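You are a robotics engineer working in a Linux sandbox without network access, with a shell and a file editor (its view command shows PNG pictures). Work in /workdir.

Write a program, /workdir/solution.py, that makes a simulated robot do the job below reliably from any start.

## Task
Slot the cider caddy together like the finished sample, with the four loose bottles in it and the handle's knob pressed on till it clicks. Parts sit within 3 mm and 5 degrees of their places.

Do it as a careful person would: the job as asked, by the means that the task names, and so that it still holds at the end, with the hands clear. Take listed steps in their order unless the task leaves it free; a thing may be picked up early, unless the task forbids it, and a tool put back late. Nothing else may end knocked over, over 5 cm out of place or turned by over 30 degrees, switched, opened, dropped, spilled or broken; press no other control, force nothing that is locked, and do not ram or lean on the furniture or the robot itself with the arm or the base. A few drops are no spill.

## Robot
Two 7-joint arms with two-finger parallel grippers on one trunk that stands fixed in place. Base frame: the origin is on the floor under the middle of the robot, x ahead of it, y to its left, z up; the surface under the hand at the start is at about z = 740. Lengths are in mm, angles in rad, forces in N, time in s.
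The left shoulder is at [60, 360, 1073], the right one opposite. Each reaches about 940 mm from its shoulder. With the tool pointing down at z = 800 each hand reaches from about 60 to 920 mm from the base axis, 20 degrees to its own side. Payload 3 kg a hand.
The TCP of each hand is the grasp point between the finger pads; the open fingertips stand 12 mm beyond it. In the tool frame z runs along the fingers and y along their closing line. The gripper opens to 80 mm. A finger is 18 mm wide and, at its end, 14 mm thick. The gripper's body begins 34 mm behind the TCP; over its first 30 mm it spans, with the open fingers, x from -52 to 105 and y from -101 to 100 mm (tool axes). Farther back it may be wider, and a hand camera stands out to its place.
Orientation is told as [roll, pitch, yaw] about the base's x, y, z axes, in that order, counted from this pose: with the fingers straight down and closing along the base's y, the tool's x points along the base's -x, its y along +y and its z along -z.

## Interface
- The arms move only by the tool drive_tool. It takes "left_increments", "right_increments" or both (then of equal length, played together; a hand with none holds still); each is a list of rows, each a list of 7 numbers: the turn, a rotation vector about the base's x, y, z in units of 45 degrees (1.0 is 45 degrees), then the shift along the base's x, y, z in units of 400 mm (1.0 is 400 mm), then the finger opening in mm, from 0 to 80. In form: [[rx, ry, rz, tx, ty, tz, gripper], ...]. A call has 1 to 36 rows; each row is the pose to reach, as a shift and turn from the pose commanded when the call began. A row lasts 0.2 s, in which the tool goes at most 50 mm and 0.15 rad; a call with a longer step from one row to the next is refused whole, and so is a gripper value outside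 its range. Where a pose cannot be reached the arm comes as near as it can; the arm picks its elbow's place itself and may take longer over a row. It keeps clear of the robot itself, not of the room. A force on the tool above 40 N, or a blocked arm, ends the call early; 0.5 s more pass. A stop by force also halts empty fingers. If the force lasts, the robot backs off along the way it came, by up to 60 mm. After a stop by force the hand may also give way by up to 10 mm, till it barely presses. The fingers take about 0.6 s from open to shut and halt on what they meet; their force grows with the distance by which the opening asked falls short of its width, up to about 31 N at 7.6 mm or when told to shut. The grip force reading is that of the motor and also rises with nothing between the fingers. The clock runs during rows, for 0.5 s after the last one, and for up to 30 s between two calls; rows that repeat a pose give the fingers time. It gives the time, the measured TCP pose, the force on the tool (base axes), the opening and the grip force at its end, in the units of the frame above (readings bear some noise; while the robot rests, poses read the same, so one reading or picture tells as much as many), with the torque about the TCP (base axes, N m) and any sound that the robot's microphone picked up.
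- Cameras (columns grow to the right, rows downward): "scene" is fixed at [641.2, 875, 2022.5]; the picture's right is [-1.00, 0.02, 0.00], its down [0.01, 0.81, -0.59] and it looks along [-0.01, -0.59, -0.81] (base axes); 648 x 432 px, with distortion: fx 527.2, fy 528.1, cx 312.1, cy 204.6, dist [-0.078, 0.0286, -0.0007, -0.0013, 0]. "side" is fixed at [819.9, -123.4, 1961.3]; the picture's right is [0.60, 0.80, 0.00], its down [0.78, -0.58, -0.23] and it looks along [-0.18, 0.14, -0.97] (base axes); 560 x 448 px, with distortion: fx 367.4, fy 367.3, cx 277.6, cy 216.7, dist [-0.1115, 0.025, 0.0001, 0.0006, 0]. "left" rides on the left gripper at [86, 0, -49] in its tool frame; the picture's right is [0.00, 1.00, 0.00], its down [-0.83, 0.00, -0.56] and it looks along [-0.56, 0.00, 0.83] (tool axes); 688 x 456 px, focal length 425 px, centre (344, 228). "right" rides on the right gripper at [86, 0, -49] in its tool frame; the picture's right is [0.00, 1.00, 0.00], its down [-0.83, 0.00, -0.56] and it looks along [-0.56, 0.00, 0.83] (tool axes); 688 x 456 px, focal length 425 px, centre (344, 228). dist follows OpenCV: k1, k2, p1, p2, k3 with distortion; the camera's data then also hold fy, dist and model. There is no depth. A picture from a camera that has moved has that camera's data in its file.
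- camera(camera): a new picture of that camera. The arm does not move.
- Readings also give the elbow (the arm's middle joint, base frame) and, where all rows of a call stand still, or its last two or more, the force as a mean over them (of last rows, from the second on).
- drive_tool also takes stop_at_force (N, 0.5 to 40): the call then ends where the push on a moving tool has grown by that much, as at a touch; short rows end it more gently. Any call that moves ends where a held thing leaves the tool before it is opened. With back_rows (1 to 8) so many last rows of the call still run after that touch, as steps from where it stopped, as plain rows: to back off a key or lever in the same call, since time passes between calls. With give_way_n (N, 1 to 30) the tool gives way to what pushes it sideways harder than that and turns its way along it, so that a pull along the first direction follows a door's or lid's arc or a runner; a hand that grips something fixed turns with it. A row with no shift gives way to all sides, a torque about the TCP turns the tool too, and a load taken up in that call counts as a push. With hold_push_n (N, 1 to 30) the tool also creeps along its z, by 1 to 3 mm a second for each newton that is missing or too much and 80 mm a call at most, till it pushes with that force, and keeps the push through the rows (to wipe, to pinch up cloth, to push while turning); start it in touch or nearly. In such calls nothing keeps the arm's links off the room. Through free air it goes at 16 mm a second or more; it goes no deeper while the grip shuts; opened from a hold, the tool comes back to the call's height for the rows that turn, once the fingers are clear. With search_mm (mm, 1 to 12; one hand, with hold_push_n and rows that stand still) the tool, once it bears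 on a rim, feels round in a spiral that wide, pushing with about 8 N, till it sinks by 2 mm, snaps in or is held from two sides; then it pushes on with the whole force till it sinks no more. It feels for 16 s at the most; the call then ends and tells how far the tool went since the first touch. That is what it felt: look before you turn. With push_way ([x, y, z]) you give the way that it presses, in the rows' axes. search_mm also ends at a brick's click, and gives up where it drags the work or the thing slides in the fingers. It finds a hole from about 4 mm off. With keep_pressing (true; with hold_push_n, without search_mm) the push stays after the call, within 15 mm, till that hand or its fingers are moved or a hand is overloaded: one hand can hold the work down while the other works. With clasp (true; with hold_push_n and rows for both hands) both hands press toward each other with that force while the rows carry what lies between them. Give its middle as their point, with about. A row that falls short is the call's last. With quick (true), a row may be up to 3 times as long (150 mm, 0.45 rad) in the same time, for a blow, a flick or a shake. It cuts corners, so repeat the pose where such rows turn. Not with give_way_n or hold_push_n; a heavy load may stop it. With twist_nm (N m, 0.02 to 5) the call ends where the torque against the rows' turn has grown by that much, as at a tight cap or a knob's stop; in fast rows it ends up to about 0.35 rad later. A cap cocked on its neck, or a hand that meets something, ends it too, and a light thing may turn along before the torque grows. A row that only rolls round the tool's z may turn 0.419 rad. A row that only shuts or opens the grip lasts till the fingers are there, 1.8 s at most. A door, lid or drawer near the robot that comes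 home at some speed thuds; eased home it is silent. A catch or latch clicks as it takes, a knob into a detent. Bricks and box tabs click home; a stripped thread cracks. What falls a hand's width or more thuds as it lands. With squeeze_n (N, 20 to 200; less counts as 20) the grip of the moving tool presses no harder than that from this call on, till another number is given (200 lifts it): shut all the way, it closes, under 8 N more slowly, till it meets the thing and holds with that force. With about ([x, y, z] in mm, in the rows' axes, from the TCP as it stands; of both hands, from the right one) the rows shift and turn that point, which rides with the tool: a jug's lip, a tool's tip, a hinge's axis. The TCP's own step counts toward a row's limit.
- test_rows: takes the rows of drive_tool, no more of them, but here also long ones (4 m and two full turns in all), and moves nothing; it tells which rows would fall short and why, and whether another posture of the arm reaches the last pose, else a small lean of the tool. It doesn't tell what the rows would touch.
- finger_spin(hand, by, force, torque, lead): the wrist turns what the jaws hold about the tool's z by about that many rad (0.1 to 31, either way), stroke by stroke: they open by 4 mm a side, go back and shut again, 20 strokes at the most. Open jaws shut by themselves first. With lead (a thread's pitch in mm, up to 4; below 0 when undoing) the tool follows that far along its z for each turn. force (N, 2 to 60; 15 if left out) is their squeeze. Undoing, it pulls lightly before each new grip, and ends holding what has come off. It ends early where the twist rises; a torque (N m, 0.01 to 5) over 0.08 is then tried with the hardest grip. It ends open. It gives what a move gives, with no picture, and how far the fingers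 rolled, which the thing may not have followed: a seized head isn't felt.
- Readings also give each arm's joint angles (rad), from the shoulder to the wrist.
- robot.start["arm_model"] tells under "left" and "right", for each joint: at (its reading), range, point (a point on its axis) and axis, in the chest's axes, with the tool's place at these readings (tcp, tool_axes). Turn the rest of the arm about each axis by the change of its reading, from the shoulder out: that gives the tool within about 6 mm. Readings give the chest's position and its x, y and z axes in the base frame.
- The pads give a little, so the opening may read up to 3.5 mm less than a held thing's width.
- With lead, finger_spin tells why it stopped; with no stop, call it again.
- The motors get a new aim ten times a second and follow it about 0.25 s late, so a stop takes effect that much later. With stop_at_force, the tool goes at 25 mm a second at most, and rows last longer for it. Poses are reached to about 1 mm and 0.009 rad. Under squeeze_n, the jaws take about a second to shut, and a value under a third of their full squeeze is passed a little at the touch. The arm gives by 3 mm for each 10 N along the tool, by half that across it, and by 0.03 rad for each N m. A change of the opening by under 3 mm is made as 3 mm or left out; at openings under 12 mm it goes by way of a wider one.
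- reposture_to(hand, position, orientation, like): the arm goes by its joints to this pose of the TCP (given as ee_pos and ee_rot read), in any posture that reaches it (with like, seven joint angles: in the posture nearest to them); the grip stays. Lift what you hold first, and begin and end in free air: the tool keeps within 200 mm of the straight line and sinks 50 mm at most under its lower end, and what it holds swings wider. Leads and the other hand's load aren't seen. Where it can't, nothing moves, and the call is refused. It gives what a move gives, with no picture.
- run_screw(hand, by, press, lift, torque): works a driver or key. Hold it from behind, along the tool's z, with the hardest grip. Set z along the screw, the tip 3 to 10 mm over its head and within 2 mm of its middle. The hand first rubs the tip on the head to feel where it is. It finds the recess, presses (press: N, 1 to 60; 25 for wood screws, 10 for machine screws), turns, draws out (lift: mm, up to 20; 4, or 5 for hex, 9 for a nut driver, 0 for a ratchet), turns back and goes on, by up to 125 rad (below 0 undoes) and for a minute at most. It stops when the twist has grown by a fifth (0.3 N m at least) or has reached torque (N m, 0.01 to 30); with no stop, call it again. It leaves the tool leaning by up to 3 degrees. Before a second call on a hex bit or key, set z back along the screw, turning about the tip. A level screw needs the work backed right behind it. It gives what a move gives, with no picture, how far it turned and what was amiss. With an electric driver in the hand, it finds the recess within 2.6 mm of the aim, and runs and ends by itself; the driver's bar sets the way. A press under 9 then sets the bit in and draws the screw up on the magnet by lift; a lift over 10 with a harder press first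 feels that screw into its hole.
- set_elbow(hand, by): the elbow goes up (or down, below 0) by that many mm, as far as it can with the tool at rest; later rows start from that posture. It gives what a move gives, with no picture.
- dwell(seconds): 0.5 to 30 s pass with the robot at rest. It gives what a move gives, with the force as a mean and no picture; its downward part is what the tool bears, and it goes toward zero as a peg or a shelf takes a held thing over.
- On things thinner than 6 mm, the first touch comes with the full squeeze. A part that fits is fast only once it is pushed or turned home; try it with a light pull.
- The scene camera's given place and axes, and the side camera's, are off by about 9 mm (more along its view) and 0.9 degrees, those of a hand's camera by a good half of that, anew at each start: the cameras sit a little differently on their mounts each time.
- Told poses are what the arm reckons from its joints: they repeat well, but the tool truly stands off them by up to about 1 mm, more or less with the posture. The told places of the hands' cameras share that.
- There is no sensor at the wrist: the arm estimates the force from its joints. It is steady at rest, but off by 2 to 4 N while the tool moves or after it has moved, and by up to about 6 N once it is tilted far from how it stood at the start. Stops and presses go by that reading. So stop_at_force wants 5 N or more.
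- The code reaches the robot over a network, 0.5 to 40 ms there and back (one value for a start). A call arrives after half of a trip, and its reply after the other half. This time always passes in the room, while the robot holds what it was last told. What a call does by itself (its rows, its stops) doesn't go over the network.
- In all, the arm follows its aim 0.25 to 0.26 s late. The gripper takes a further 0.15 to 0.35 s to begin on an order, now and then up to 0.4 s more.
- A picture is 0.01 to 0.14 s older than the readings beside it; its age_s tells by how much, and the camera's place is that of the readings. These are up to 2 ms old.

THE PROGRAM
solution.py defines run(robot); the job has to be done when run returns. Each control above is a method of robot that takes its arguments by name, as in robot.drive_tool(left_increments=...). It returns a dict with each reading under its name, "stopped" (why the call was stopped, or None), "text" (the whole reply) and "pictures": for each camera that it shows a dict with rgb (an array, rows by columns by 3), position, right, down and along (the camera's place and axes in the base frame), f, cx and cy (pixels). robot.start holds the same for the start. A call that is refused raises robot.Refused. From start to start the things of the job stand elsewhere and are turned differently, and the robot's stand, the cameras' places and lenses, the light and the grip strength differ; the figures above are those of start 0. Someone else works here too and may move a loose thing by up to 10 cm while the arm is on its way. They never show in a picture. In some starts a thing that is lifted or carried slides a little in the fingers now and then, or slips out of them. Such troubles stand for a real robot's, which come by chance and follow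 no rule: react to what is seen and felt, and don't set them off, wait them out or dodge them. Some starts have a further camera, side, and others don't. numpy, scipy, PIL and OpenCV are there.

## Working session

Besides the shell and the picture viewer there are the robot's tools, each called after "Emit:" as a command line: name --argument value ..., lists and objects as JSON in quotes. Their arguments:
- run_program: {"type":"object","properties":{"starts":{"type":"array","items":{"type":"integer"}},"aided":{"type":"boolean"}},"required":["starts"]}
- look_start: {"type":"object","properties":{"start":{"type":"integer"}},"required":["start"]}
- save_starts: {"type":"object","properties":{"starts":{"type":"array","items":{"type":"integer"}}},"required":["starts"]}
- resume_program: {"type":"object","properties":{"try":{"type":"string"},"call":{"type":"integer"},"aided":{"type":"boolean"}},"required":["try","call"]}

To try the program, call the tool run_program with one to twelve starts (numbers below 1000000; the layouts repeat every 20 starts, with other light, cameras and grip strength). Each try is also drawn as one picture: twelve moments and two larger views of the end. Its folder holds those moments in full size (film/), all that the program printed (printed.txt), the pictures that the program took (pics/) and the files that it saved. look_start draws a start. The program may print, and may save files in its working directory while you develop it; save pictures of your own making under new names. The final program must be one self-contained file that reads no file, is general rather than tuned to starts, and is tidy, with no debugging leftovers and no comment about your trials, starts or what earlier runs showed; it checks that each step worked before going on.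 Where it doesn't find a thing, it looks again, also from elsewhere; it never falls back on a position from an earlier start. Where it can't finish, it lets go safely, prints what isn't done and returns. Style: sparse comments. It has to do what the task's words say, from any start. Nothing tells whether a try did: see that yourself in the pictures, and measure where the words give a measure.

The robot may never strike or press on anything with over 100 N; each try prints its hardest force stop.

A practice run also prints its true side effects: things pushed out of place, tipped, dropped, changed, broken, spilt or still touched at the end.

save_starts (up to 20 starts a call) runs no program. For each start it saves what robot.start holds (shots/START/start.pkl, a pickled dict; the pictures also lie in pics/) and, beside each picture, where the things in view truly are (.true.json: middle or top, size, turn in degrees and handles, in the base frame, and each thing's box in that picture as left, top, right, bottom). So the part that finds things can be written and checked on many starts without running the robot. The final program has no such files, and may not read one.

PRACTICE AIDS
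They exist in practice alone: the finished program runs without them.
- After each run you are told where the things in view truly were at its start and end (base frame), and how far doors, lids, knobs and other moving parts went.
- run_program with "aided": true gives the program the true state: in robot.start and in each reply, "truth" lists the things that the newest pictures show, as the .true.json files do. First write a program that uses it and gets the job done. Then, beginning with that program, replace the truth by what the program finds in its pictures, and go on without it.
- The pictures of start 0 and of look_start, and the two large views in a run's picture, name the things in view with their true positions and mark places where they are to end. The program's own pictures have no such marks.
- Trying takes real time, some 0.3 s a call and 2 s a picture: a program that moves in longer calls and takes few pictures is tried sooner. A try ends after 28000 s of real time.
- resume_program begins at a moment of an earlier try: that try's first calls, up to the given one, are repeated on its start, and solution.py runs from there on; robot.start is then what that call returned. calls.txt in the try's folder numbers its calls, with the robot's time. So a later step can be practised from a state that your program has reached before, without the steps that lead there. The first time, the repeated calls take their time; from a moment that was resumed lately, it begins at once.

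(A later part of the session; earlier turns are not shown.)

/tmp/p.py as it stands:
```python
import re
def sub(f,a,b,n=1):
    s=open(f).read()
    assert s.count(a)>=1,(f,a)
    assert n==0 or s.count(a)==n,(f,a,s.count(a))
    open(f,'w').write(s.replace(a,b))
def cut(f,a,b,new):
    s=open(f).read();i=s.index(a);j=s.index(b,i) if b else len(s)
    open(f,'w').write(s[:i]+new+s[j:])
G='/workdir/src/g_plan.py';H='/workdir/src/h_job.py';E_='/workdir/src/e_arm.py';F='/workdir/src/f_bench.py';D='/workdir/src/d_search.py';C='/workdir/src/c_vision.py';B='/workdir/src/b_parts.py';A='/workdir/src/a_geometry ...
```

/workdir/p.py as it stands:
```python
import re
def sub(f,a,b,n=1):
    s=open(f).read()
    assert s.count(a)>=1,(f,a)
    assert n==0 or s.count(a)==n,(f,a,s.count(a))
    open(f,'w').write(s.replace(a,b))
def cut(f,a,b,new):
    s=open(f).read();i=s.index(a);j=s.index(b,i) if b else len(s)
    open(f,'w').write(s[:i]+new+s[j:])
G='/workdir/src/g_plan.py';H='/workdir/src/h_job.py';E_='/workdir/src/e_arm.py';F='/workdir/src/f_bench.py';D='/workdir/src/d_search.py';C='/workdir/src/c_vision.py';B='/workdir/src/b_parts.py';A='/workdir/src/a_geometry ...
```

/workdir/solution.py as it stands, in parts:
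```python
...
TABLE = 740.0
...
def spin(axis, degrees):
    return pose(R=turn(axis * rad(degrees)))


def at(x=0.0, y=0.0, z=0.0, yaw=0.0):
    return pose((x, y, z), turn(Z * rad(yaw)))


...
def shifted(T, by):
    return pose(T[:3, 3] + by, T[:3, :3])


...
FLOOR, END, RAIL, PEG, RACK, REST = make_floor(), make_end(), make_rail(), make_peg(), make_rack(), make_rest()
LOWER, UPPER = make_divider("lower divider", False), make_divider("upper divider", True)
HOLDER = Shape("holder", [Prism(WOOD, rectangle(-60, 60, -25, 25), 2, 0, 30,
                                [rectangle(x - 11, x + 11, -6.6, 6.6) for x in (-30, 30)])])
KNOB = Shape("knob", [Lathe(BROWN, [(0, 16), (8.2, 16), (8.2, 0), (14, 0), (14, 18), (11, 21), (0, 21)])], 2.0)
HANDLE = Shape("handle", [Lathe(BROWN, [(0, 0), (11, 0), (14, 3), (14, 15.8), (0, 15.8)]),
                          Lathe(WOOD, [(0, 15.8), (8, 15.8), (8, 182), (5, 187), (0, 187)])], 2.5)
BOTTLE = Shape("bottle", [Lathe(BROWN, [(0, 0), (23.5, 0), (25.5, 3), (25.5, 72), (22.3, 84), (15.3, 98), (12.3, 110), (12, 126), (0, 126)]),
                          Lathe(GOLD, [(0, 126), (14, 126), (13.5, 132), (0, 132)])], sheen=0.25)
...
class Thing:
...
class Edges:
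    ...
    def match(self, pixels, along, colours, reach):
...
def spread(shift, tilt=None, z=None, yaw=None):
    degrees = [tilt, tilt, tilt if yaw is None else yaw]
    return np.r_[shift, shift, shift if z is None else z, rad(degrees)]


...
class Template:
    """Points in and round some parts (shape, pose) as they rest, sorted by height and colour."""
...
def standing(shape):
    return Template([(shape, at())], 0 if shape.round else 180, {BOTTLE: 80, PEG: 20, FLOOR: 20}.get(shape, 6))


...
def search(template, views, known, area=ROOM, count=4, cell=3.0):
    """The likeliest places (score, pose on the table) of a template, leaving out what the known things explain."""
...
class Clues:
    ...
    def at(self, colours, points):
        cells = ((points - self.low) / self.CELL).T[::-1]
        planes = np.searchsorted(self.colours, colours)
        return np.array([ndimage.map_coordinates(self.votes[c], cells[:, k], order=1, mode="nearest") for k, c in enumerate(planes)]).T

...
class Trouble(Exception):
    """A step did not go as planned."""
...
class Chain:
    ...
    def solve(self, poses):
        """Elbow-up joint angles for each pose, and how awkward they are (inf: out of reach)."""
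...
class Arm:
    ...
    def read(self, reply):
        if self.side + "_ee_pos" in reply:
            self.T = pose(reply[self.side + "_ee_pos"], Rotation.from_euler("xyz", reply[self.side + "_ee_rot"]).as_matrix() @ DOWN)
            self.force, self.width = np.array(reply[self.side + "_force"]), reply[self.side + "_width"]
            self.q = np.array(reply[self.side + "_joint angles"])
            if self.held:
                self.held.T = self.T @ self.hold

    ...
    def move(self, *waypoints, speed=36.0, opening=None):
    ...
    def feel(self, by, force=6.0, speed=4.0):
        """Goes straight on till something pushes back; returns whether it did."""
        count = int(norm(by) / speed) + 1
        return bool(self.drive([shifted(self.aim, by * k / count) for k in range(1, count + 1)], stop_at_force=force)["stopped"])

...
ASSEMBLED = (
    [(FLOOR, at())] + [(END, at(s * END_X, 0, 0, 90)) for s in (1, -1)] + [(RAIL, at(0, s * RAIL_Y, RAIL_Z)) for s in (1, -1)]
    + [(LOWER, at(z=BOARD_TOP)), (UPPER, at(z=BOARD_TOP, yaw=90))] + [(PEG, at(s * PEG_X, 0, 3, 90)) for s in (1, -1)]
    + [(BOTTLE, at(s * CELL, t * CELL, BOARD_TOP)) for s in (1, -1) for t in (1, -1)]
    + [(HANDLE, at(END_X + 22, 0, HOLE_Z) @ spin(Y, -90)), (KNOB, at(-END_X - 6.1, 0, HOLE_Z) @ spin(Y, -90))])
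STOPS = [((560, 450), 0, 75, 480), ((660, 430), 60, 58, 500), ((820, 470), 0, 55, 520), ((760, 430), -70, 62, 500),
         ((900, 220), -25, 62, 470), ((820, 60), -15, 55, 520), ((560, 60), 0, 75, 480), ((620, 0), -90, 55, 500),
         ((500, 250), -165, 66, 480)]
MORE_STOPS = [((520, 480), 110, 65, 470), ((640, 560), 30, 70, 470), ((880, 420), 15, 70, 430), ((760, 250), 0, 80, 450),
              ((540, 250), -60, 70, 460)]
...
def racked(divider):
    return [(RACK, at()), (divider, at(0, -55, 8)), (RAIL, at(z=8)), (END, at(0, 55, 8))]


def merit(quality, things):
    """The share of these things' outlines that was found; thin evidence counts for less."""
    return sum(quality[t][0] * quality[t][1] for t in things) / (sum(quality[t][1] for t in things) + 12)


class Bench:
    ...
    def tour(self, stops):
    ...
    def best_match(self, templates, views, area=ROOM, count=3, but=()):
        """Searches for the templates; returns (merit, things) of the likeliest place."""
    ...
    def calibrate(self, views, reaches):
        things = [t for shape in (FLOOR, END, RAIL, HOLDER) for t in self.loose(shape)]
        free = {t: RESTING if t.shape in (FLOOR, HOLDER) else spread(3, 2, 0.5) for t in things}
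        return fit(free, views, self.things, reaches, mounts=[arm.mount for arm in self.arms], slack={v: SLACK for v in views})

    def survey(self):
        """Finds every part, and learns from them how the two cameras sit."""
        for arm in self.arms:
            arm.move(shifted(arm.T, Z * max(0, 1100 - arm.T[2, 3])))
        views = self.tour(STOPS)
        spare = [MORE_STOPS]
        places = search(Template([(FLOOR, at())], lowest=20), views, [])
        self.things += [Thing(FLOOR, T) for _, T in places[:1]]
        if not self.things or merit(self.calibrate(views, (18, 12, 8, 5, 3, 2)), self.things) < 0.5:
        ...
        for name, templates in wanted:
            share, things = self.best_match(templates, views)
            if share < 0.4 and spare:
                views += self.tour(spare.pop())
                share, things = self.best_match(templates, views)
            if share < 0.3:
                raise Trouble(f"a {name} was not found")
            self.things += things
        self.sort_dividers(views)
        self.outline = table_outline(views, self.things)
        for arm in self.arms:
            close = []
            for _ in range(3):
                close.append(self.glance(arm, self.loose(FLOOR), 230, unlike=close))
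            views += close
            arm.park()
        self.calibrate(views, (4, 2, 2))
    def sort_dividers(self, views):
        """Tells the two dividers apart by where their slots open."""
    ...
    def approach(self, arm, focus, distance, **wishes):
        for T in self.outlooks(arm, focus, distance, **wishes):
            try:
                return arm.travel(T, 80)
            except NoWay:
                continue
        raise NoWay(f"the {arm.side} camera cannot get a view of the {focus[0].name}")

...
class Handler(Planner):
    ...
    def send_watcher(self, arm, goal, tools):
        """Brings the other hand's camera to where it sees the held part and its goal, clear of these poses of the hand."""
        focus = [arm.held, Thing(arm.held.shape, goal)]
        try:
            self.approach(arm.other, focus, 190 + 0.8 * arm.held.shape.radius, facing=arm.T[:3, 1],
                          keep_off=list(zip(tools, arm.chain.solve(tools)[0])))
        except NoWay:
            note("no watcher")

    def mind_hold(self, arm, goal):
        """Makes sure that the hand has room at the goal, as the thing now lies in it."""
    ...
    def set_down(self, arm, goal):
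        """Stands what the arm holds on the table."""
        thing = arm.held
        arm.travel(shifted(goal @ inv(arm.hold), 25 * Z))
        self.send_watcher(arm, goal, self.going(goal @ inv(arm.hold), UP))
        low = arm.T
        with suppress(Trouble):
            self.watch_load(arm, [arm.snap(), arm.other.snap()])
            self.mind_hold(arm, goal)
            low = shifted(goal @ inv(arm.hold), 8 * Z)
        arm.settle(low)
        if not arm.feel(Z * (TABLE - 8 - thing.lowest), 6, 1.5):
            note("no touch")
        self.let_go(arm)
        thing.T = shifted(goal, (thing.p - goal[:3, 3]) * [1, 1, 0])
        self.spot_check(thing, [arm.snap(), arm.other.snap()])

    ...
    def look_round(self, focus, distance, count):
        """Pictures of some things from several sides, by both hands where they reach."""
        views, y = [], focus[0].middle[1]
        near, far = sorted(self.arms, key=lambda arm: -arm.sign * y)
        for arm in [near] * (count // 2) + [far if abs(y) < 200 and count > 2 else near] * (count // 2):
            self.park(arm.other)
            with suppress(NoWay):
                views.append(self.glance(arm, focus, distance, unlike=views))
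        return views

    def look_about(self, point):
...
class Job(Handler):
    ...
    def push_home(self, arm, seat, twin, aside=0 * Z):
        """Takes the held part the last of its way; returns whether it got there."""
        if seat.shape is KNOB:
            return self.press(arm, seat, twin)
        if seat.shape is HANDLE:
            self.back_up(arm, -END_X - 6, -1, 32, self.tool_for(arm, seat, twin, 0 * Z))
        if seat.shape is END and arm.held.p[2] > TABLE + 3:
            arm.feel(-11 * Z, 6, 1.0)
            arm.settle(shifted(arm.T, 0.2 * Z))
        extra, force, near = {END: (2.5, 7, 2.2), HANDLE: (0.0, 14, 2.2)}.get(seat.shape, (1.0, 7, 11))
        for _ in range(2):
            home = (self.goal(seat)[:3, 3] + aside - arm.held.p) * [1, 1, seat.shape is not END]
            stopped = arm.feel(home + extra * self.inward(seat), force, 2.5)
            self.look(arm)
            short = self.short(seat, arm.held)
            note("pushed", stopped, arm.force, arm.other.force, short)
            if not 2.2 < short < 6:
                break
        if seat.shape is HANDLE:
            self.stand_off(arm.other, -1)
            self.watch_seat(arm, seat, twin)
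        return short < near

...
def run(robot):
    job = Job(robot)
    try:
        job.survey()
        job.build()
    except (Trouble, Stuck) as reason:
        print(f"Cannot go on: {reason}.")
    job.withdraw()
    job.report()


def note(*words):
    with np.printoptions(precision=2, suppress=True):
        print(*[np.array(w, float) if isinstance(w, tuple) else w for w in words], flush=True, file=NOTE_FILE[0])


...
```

```bash
cd /workdir && cat > q.py <<'EOF'
from p import *
cut(F,'''    def survey(self):''','''        self.sort_dividers(views)''','''    def find_floor(self, views):
        """Finds the floor while the cameras' mounts are still unknown; returns how well it shows, and it."""
        for _, T in search(Template([(FLOOR, at())], lowest=20), views, []):
            self.things.append(Thing(FLOOR, T))
            quality, floor = self.calibrate(views, (18, 12, 8, 5, 3, 2)), self.things.pop()
            if merit(quality, [floor]) > 0.5:
                return merit(quality, [floor]), [floor]
            for arm in self.arms:
                arm.mount.T = np.eye(4)
        return 0.0, []

    def survey(self):
        """Finds every part, and learns from them how the two cameras sit."""
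        for arm in self.arms:
            arm.move(shifted(arm.T, Z * max(0, 1100 - arm.T[2, 3])))
        views, spare = self.tour(STOPS), [STOPS, MORE_STOPS]
        wanted = [("floor", None), ("sample", [Template(ASSEMBLED, lowest=40)])]
        wanted += [("rack", [Template(racked(divider), 360, 16, spread(1, 1.5, 0.3))]) for divider in (LOWER, UPPER)]
        wanted += [("peg holder", [Template([(HOLDER, at())], lowest=12)]),
                   ("handle", [Template([(REST, at()), (HANDLE, at(93.5, 0, 24) @ spin(Y, -90))], 360, 18, spread(2, 1, 2))])]
        wanted += [(shape.name, [standing(shape)]) for shape in (BOTTLE,) * 4 + (PEG, PEG, KNOB)]
        for name, templates in wanted:
            while True:
                share, things = self.best_match(templates, views) if templates else self.find_floor(views)
                note("survey", name, round(share, 2))
                if share > 0.4 or not spare:
                    break
                views += self.tour(spare.pop())
            if share < 0.3:
                raise Trouble(f"the {name} was not found")
            self.things += things
            self.sample += things * (name == "sample")
''')
sub(H,'''        if not arm.feel(Z * (TABLE - 8 - thing.lowest), 6, 1.5):
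            note("no touch")
''','''        arm.feel(Z * (TABLE - 8 - thing.lowest), 6, 1.5)
''')
sub(H,'''        try:
            self.approach(arm.other, focus, 190 + 0.8 * arm.held.shape.radius, facing=arm.T[:3, 1],
                          keep_off=list(zip(tools, arm.chain.solve(tools)[0])))
        except NoWay:
            note("no watcher")
''','''        with suppress(NoWay):
            self.approach(arm.other, focus, 190 + 0.8 * arm.held.shape.radius, facing=arm.T[:3, 1],
                          keep_off=list(zip(tools, arm.chain.solve(tools)[0])))
''')
sub(H,'''            stopped = arm.feel(home + extra''','''            arm.feel(home + extra''')
sub(H,'''note("pushed", stopped, arm.force''','''note("pushed", arm.force''')
sub(H,'''    except (Trouble, Stuck) as reason:
        print(f"Cannot go on''','''    except Exception as reason:
        print(f"Cannot go on''')
EOF
python3 q.py; cat > mkfinal.py <<'EOF'
import ast,glob,re,collections,sys
src=''.join(open(f).read() for f in sorted(glob.glob('/workdir/src/*.py')) if 'z_note' not in f)
src=''.join(l for l in src.splitlines(True) if not re.match(r'\s*note\(.*\)\s*$',l))
assert 'note(' not in src
tree=ast.parse(src);out=sys.argv[1] if len(sys.argv)>1 else '/workdir/solution.py';open(out,'w').write(src)
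words=collections.Counter(re.findall(r'\w+',src))
for n in ast.walk(tree):
    if isinstance(n,(ast.FunctionDef,ast.ClassDef)) and words[n.name]==1 and not n.name.startswith('__'): print('unused def',n.name)
    if isinstance(n,ast.Name) and isinstance(n.ctx,ast.Store) and words[n.id]==1: print('unused name',n.id)
    if isinstance(n,ast.Attribute) and isinstance(n.ctx,ast.Store) and words[n.attr]==1: print('unused attr',n.attr)
    if isinstance(n,ast.FunctionDef):
        load={x.id for x in ast.walk(n) if isinstance(x,ast.Name) and isinstance(x.ctx,ast.Load)}
        for x in {x.id for x in ast.walk(n) if isinstance(x,ast.Name) and isinstance(x.ctx,ast.Store)}|{a.arg for a in n.args.args}:
            if x not in load and x not in('_','self'): print('unused local',n.name,x)
print(len(src.splitlines()),'lines; longest',max(map(len,src.splitlines())),'; over 140:',sum(len(l)>140 for l in src.splitlines()))
EOF
python3 mkfinal.py /tmp/final.py; grep -n "#" /tmp/final.py | cut -c1-150; grep -n "survey\|def mjob" -A3 mock.py | head -40; cat mkworlds.py | head -30; ls worlds | head -3
```

```text
unused def run
2624 lines; longest 167 ; over 140: 19
19:# ---------------------------------------------------------------- poses
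92:# ---------------------------------------------------------------- solids
244:# ---------------------------------------------------------------- the kit (origins: middle of the foot)
302:# The gripper, in the tool frame. A finger's pad lies at y = 0; BLIND is the room it may hide from the hand's camera.
340:# ---------------------------------------------------------------- seeing
583:# ---------------------------------------------------------------- searching
677:# ---------------------------------------------------------------- finding a part that lies anyhow
810:# ---------------------------------------------------------------- arms
1176:# ---------------------------------------------------------------- the table and what stands on it
1339:# ---------------------------------------------------------------- planning
1388:# Further grasps, only to get a fallen part up again.
1504:# The room that the work needs about the floor: for the ends, for the hand with a peg (either way up), for the hands above.
1888:# ---------------------------------------------------------------- handling
1895:# Guesses at how a part has moved in the fingers: the fit that makes a guess needless, its penalty, mm sunk, degrees swung, reaches.
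2240:# ---------------------------------------------------------------- the job
31:def mjob(st):
32-    r=Mock(st);j=MJob(r);r.job=j;j.st=st
33-    th,_,ol=pickle.load(open(f'/workdir/worlds/{st}.pkl','rb'))
34-    j.things+=[Thing(SH[n],T) for n,T in th];j.outline=ol;j.sample=j.things[1:16]
from dev import *
for s in range(1,12):
    vs,m,th=solved(s)
    print(s,[t.name[:3] for t in th])
    pickle.dump(([(t.name,t.T) for t in th],None,table_outline(vs,th)),open(f'worlds/{s}.pkl','wb'))
0.pkl
1.pkl
10.pkl
```

```bash
cd /workdir && python3 mkfinal.py && python3 -c "import solution; print('ok')" && wc -l solution.py && ls src && ls runs | tail -20
```

```text
unused def run
2624 lines; longest 167 ; over 140: 19
ok
2624 solution.py
a_geometry.py
b_parts.py
c0_colour.py
c_vision.py
d_search.py
e_arm.py
f_bench.py
g_plan.py
h_job.py
z_note.py
022_start10
022_start11
022_start5
022_start6
022_start8
022_start9
023_start21
023_start23
023_start32
023_start34
023_start35
023_start36
024_start32
025_start24
025_start27
025_start33
025_start37
025_start38
025_start39
026_start33
```

```bash
cd /workdir && cat src/h_job.py | head -420
```

```text
# ---------------------------------------------------------------- handling

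ON_TABLE = spread(8, 0.6, 0.5, 5)
SINKING, TURNING = spread(0.25, 0.3, 6), np.r_[3, 0.5, 3, rad([0.9, 5, 0.7])]
PLAY = {FLOOR: FIXED, END: np.r_[0.6, 0.6, 0.3, rad([1.2, 0.2, 0.5])], HANDLE: spread(0.6, 0.3, 2.5), KNOB: spread(0.8, 0.5, 2.5),
        BOTTLE: spread(1, 0.08, 0.15), **dict.fromkeys((RAIL, LOWER, UPPER, PEG), spread(0.8, 0.5, 0.3))}
NEAR, MEDIUM, FAR = (8, 5, 3, 2), (10, 6, 4, 2), (30, 20, 12, 7, 4, 2)
# Guesses at how a part has moved in the fingers: the fit that makes a guess needless, its penalty, mm sunk, degrees swung, reaches.
SLIPS = ([(0.95, 0.06 * (sunk > 0), sunk, 0, NEAR) for sunk in (0, 3, 6, 9, 12)] + [(0.85, 0.15, 0, 0, reaches) for reaches in (NEAR, FAR)]
         + [(0.6, 0.2, 0, swung, FAR) for swung in (10, -10, 22, -22, 40, -40)])


def enough(thing):
    """The share of a thing's outline that has to be found; glass gives weak edges."""
    return 0.33 if thing.shape is BOTTLE else 0.48


def shows(quality, thing):
    return merit(quality, [thing]) > enough(thing)


def may_be_there(quality, thing, bar=0.65):
    """Whether a thing shows, as far as it is not hidden."""
    share, count = quality[thing]
    return shows(quality, thing) or share * count + 6 > bar * count


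class Handler(Planner):
    def __init__(self, robot):
        super().__init__(robot)
        self.attempt, self.missing, self.drags = None, [], Counter()

    def park(self, *arms):
        for arm in arms:
            try:
                arm.park()
            except NoWay:
                arm.other.park()
                arm.park()

    def spot_check(self, thing, views):
        """Refits a resting thing; it is lost if it does not show there."""
        before = thing.T
        for reaches in (NEAR, FAR):
            quality = fit({thing: spread(0.3, 0.4)}, views, self.things, reaches, [([thing], pose(thing.middle), ON_TABLE)])
            note("spot", thing.name, quality[thing], step_between(before, thing.T))
            if shows(quality, thing):
                return gap(before, nearest_twin(thing.shape, thing.T, before))
            thing.T = before
            if reaches is NEAR and may_be_there(quality, thing, 0.55):
                return 0.0, 0.0
        raise Lost(thing)

    def close_on(self, arm, thing, grasp):
        """Goes the last of the way to a thing and shuts the fingers on it."""
        tool = thing.T @ grasp.T
        arm.settle(backed(tool, 24))
        if arm.feel((tool - arm.T)[:3, 3], 7) and gap(arm.T, tool)[0] > 3:
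            raise Lost(thing)
        arm.grip(0)
        note("grip", thing.name, arm.width, step_between(tool, arm.T))
        if not -4.5 < arm.width - grasp.width < 1.5:
            arm.grip(grasp.opening)
            raise Lost(thing)
        pad = inv(arm.T) @ tool @ at(z=PAD)
        squared = pose(pad[:3, 3] * [1, 0, 1], swing(pad[:3, 1], Y) @ pad[:3, :3])
        arm.take(thing, squared @ at(z=-PAD) @ inv(grasp.T), grasp)

    def take_hold(self, plan):
        """Looks at the thing from above, goes down and shuts the fingers on it."""
        arm, thing, grasp = plan.arm, plan.thing, plan.grasp
        self.park(arm.other)
        self.attempt, thing.T = plan, thing.T @ plan.taken
        arm.travel(backed(thing.T @ grasp.T, 75), grasp.opening)
        for back in (75, 40):
            if back < 75:
                arm.move(backed(thing.T @ grasp.T, back), speed=16)
            before = thing.T
            shift, degrees = self.spot_check(thing, [arm.snap()])
            thing.T = nearest_twin(thing.shape, thing.T, before)
            if shift > 10 or degrees > 12:
                self.attempt = None
                raise Trouble(f"the {thing.name} had moved")
        self.close_on(arm, thing, grasp)

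    def hand_over(self, plan):
        taker, giver, thing = plan.arm, plan.giver.arm, plan.thing
        giver.travel(plan.meeting)
        self.attempt = plan
        giver.take(thing, giver.hold @ plan.taken, giver.grasp)
        taker.travel(backed(thing.T @ plan.grasp.T, 75), plan.grasp.opening)
        self.watch_load(giver, [giver.snap(), taker.snap()])
        tool = thing.T @ plan.grasp.T
        if min(between(a, b, 5) for a in taker.body(tool, plan.grasp.opening) for b in giver.body(load=NOTHING)) < 0.5:
            raise Trouble(f"the {thing.name} has shifted in the fingers")
        taker.move(backed(tool, 50), speed=12)
        self.close_on(taker, thing, plan.grasp)
        giver.release()
        giver.move(backed(giver.T, 75), speed=10)
        giver.park()

    def pick(self, plan):
        if plan.giver:
            self.pick(plan.giver)
            self.hand_over(plan)
        else:
            self.take_hold(plan)
            plan.arm.move(shifted(plan.arm.T, 40 * Z), speed=10)

    def hidden(self, thing):
        """Among the bottles too little shows of a divider to measure it."""
        return thing.shape in (LOWER, UPPER) and any(t.shape is BOTTLE for t in self.caddy())

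    def watch(self, arm, views, extra=None):
        """Refits the caddy, trusting this arm's own camera for where it is."""
        members = self.caddy()
        level = at(*self.floor.p[:2], TABLE, heading(self.floor.T)) @ inv(self.floor.T)
        free = {t: PLAY[t.shape] for t in members if t.shape is not BOTTLE and not self.hidden(t)}
        slack = {v: spread(0.25, 0.04) if v.mount is arm.mount else spread(1.2, 0.2) for v in views}
        before = {t: level @ t.T for t in members}
        for reaches in (NEAR, FAR):
            restore_poses(before)
            quality = fit({**free, **(extra or {})}, views, self.things, reaches, [(members, self.floor.T, spread(5, 0.15, 0.6, 2))], slack=slack)
            note("watch", "%.2f" % merit(quality, free), *[f"{t.name} {quality[t][0]:.2f}/{quality[t][1]} {np.round(step_between(before[t], t.T) * [1, 1, 1, 57, 57, 57], 1)}" for t in [*members[:1], *(extra or ())]])
            if merit(quality, free) > 0.5:
                return quality
        restore_poses(before)
        if sum(quality[t][1] for t in free) > 150:
            raise Lost(self.floor)
        return dict.fromkeys(quality, (0.0, 0))

    def watch_load(self, arm, views):
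        """Refits what an arm holds. It is taken to have at most sunk in the fingers, unless a turn explains far more."""
        thing, pad, results = arm.held, arm.T @ at(z=PAD), []
        for good, penalty, sunk, swung, reaches in SLIPS:
            if results and max(result[0] for result in results) > good * (0.55 if thing.shape is BOTTLE else 1):
                continue
            thing.T = shifted(pad @ spin(Y, swung) @ at(z=-PAD) @ arm.first_hold, -sunk * Z)
            group = ([thing], pad, TURNING) if penalty > 0.1 else ([thing], pose(pad[:3, 3]), SINKING)
            quality = fit({thing: FIXED}, views, self.things, reaches, [group])
            share, count = quality[thing]
            results.append((share - penalty * (1 + 60 / (count + 1)), penalty, quality, inv(arm.T) @ thing.T))
        _, penalty, quality, hold = max(results, key=lambda result: result[0])
        note("load", thing.name, penalty, "%.2f/%d" % quality[thing], step_between(arm.T @ arm.first_hold, arm.T @ hold) * [1, 1, 1, 57, 57, 57], np.array([r[0] for r in results]))
        thing.T = arm.T @ arm.hold
        if not any(may_be_there(result[2], thing, 0.45) for result in results):
            raise Trouble(f"the {thing.name} does not show in the hand")
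        arm.hold, arm.first_hold, thing.T = hold, hold if penalty else arm.first_hold, arm.T @ hold

    def let_go(self, arm):
        arm.release()
        arm.move(shifted(arm.T, 40 * Z), speed=8)

    def send_watcher(self, arm, goal, tools):
        """Brings the other hand's camera to where it sees the held part and its goal, clear of these poses of the hand."""
        focus = [arm.held, Thing(arm.held.shape, goal)]
        with suppress(NoWay):
            self.approach(arm.other, focus, 190 + 0.8 * arm.held.shape.radius, facing=arm.T[:3, 1],
                          keep_off=list(zip(tools, arm.chain.solve(tools)[0])))

    def mind_hold(self, arm, goal):
        """Makes sure that the hand has room at the goal, as the thing now lies in it."""
        tool = goal @ inv(arm.hold)
        q, awkward = arm.chain.solve([tool])
        things = self.firm(arm.held.shape, goal, arm.obstacles())
        if np.isinf(awkward[0]) or arm.room(tool, things, arm.grasp.release, NOTHING, q[0]) < -1:
            raise Trouble(f"the {arm.held.name} has shifted in the fingers")

    def set_down(self, arm, goal):
        """Stands what the arm holds on the table."""
        thing = arm.held
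        arm.travel(shifted(goal @ inv(arm.hold), 25 * Z))
        self.send_watcher(arm, goal, self.going(goal @ inv(arm.hold), UP))
        low = arm.T
        with suppress(Trouble):
            self.watch_load(arm, [arm.snap(), arm.other.snap()])
            self.mind_hold(arm, goal)
            low = shifted(goal @ inv(arm.hold), 8 * Z)
        arm.settle(low)
        arm.feel(Z * (TABLE - 8 - thing.lowest), 6, 1.5)
        self.let_go(arm)
        thing.T = shifted(goal, (thing.p - goal[:3, 3]) * [1, 1, 0])
        self.spot_check(thing, [arm.snap(), arm.other.snap()])

    def carry(self, thing, spots, both_hands=False):
        """Takes a thing to the first of these spots that it can be brought to; returns whether there was one."""
        for spot in itertools.islice(spots, 3 if both_hands else None) if any(self.takes(arm, thing) for arm in self.arms) else ():
            plan = self.plan_handover(thing, spot, UP) if both_hands else self.plan(thing, spot, UP, limit=15, grasps=all_grasps(thing.shape))
            if plan.arm:
                note("shift", thing.name, spot[:3, 3], spot[2, :3], plan.arm.side + "+" * both_hands, plan.cost)
                self.pick(plan)
                self.set_down(plan.arm, spot @ plan.put)
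                self.misses = Counter({key: count for key, count in self.misses.items() if key[0] is not thing})
                return True
        return False

    def shift(self, thing, keep_clear=()):
        """Moves a thing out of the way of the work."""
        return any(self.carry(thing, self.spots(thing, lie, [Thing(WORK, self.site), *keep_clear])) for lie in lies(thing.shape))

    def regrasp(self, thing, onwards, both_hands=False):
        """Leaves a thing where and how the hand of one of some plans can better take it."""
        others = [t for t in self.things if t is not thing]
        for lie, onward in ladder(thing.shape, onwards) if self.regrasps[thing] < 4 else ():
            limit = max(8.5 - onward.cost, 3.5) + 2 * self.regrasps[thing]
            spots = (spot for spot in self.spots(thing, lie, [], onward, both_hands)
                     if self.taking(onward.arm, onward.grasp, Thing(thing.shape, spot), others)[0] < limit)
            if self.carry(thing, spots, both_hands):
                self.regrasps[thing] += 1
                return True
        return False

    def drag(self, thing, rubbing=False):
        """Presses on a part that lies too tight for any grasp and draws it into the open."""
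        plan = self.drags[thing] < 5 and self.plan_drag(thing, rubbing)
        if not plan:
            return False
        arm, tool, by = plan
        note("shift", thing.name, by, "drag", 0)
        self.drags[thing] += 1
        self.park(arm.other)
        arm.travel(shifted(tool, 40 * Z), 0)
        arm.settle(shifted(tool, 8 * Z))
        if arm.feel(-11 * Z, 6, 1.5):
            arm.drive([shifted(arm.T, -2.5 * Z)] * 2)
            arm.feel(by, 16)
        thing.T = shifted(thing.T, (arm.T - tool)[:3, 3] * [1, 1, 0])
        arm.feel(40 * Z, 30, 5)
        self.missing.append(thing)
        return True

    def clear(self, parts, but=None):
        """Moves one of the small things that stand among these parts; returns whether it did."""
        things = [t for t in self.small() if t is not but and any(between(part, t, 12) < 12 for part in parts)]
        return any(self.shift(t, parts) for t in things)

    def slide(self, stand, goal):
        """Draws the holder or the rest along the table, or a rack by the end that stands in it."""
        load, by = [stand] + self.riders(stand), goal[:3, 3] - stand.p
        if self.clear([Thing(t.shape, shifted(t.T, by)) for t in load]):
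            return False
        grip = load[-1] if stand.shape is RACK else stand
        plan = self.plan(grip, shifted(grip.T, by), [], load, limit=14)
        note("slide", stand.name, by, plan.cost)
        if plan.arm:
            self.take_hold(plan)
            start, plan.arm.held = plan.arm.T[:3, 3], None
            plan.arm.feel(by * [1, 1, 0], 12, 2)
            self.slide_by(stand, plan.arm.T[:3, 3] - start)
            self.let_go(plan.arm)
            view = self.glance(plan.arm, load, 300)
            for thing in load:
                self.spot_check(thing, [view])
        return True

    def look_round(self, focus, distance, count):
        """Pictures of some things from several sides, by both hands where they reach."""
        views, y = [], focus[0].middle[1]
        near, far = sorted(self.arms, key=lambda arm: -arm.sign * y)
        for arm in [near] * (count // 2) + [far if abs(y) < 200 and count > 2 else near] * (count // 2):
            self.park(arm.other)
            with suppress(NoWay):
                views.append(self.glance(arm, focus, distance, unlike=views))
        return views

    def look_about(self, point):
        """Pictures of the table round a point, from high enough to clear whatever lies there."""
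        space = Thing(SPACE, at(*point[:2], TABLE))
        self.park(*self.arms)
        self.things.append(space)
        try:
            return self.look_round([space], 360, 4)
        finally:
            self.things.remove(space)

    def rate(self, thing, views, reaches):
        """Fits a thing that may lie anyhow; returns how well it shows."""
        others, slack = [t for t in self.things if t is not thing], dict.fromkeys(views, spread(0.7, 0.1))
        share = merit(fit({thing: spread(6, 10)}, views, others, reaches, slack=slack), [thing])
        thing.T = levelled(thing.shape, thing.T)
        resting = Thing(thing.shape, settled(thing.shape, thing.T))
        if resting.T is not None:
            quality = fit({resting: FIXED}, views, others, (4, 2), [([resting], pose(resting.middle), spread(15, 0.01, 0.01, 8))], slack=slack)
            if merit(quality, [resting]) > share - 0.06:
                share, thing.T = merit(quality, [resting]), resting.T
        return share

    def hunt(self, thing, views, area):
        """Puts a thing where the views speak most for it; returns how well it shows there."""
        clues = Clues(sorted(set(thing.shape.colours)), views, self.things, self.outline, area)
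        hunches = [thing.T] + [self.goal(seat) for seat in self.open_seats() if seat.shape is thing.shape]
        hunches += [fallen for T in hunches if thing.shape in BOARDS for fallen in toppled(thing.shape, T)]
        poses, best = clues.likely_poses(thing.shape, hunches), (-np.inf, 0.0, thing.T)
        for reaches in (MEDIUM, FAR):
            for score, T in poses if best[1] < enough(thing) + 0.25 else ():
                guess = Thing(thing.shape, T)
                share = self.rate(guess, views, reaches)
                clearance = min(guess.lowest - TABLE, *(between(guess, t, 20) for t in self.things))
                best = max(best, (share + 0.5 * score - ramp(abs(clearance), 2.5, 15), share, guess.T), key=lambda entry: entry[0])
                note("  guess", round(score, 2), round(share, 2), round(clearance, 1), guess.middle, guess.T[2, :3])
        _, share, thing.T = best
        return share

    def find_again(self, thing):
        """Finds a thing that was moved or has fallen; returns the pictures taken for it.

        One that is not wanted yet may lie under another part, and is sought again when its turn comes.
        """
        if thing in self.things:
            self.things.remove(thing)
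        last, views = thing.T, self.look_about(thing.middle)
        area = [(c - 260, c + 260) for c in thing.middle[:2]]
        for stops in (STOPS, MORE_STOPS, []):
            for _ in range(2):
                thing.T = last
                if self.hunt(thing, views, area) < 0.25:
                    break
                self.things.append(thing)
                views += self.look_round([thing], 170 + thing.shape.radius, 2)
                share = self.rate(thing, views, NEAR)
                note("found", thing.name, round(share, 2), thing.middle, thing.T[2, :3])
                if share > enough(thing) + 0.14:
                    return views
                self.things.remove(thing)
            views, area = views + self.tour(stops), ROOM
        thing.T = last
        self.things.append(thing)
        if thing is self.floor or any(seat.shape is thing.shape for seat in self.open_seats()):
            raise Stuck(f"the {thing.name} cannot be found")
        return views

    def find_caddy(self):
        """Finds the floor again with all that stands on it."""
        members, centre = self.caddy(), self.floor.middle
        templates = [Template([(t.shape, inv(self.floor.T) @ t.T) for t in members], 360, 20)]
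        views = self.look_about(centre)
        share, found = self.best_match(templates, views, [(c - 190, c + 190) for c in centre[:2]], 5, members)
        note("caddy", share, found and found[0].T)
        if share < 0.4:
            raise Stuck("the caddy cannot be found")
        for member, match in zip(members, found):
            member.T = match.T
        return views

    def review(self, point, views):
        """Measures again what stands round a point; returns what no longer shows."""
        members = [t for t in self.caddy() if len(self.caddy()) > 1]
        near = [t for t in self.things if t not in self.sample and norm((t.middle - point)[:2]) < 130 + t.shape.radius]
        quality = {}
        if set(near) & set(members):
            quality = self.watch(self.right, views, {t: 2 * PLAY[t.shape] for t in members if not self.hidden(t)})
        for thing in near:
            if thing not in members:
                before = thing.T
                quality.update(fit({thing: FIXED}, views, self.things, NEAR, [([thing], pose(thing.middle), ON_TABLE)]))
                thing.T = thing.T if shows(quality, thing) and gap(before, thing.T)[0] > 2 else before
        note("review", *[f"{t.name} {q[0]:.2f}/{q[1]}" for t, q in quality.items()])
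        return [t for t in quality if not may_be_there(quality, t)]


SPACE = Shape("space", [block(GREY, (-130, 130), (-130, 130), (0, 170))], 20)


# ---------------------------------------------------------------- the job

class Stuck(Exception):
    """The job cannot go on."""


ASIDE = [(0, 0), (0, 0), (0.8, 0), (-0.8, 0), (0, 1), (0, -1), (1.6, 0), (-1.6, 0)]


def clicked(reply):
    return any(sound in str(reply.get("heard")) for sound in ("snap", "click"))


class Job(Handler):
    def __init__(self, robot):
        super().__init__(robot)
        self.to_slide, self.laid, self.inspected, self.clicked = {}, False, 0, False

    def error(self, seat):
        """How far a part is from its place in the caddy: mm and degrees."""
        place = self.floor.T @ seat.T
        T = nearest_twin(seat.shape, seat.thing.T, place)
        return norm(apply(T, seat.shape.middle) - apply(place, seat.shape.middle)), gap(T, place)[1]

    def inward(self, seat):
        return -unit(self.way(seat)[-1] * [1, 1, seat.shape is not END])

    def short(self, seat, thing, step=0 * Z):
        """How far a part still has to go in to get to this offset from its place."""
        return (self.goal(seat)[:3, 3] + step - thing.p) @ self.inward(seat)

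    def sits(self, seat):
        shift, degrees = self.error(seat)
        if seat.shape is END and any(s.thing for s in self.seats if s.shape is PEG):
            return True
        if seat.shape is KNOB and not (self.clicked and abs(self.short(seat, seat.thing)) < 1.7):
            return False
        return shift < (2.0 if seat.shape is BOTTLE else 2.7) and degrees < 4

    def adopt(self, thing):
        """Counts a thing as part of the caddy if it is in an open seat, or well on its way in; returns whether it did."""
        for seat in self.seats:
            if self.laid and seat.shape is thing.shape and not seat.thing:
                T = nearest_twin(thing.shape, thing.T, self.goal(seat))
                short = self.short(seat, thing)
                shift, degrees = gap(shifted(T, short * self.inward(seat)), self.goal(seat))
                if -12 < short < seat.depth and shift < 6 + short / 8 and degrees < 10:
                    seat.thing, seat.corrections, thing.T = thing, 0, T
                    return True
        return False

    def lay_floor(self):
        """Clears a site for the work and puts the floor there."""
        if self.site is None:
            self.floor = self.loose(FLOOR)[0]
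```

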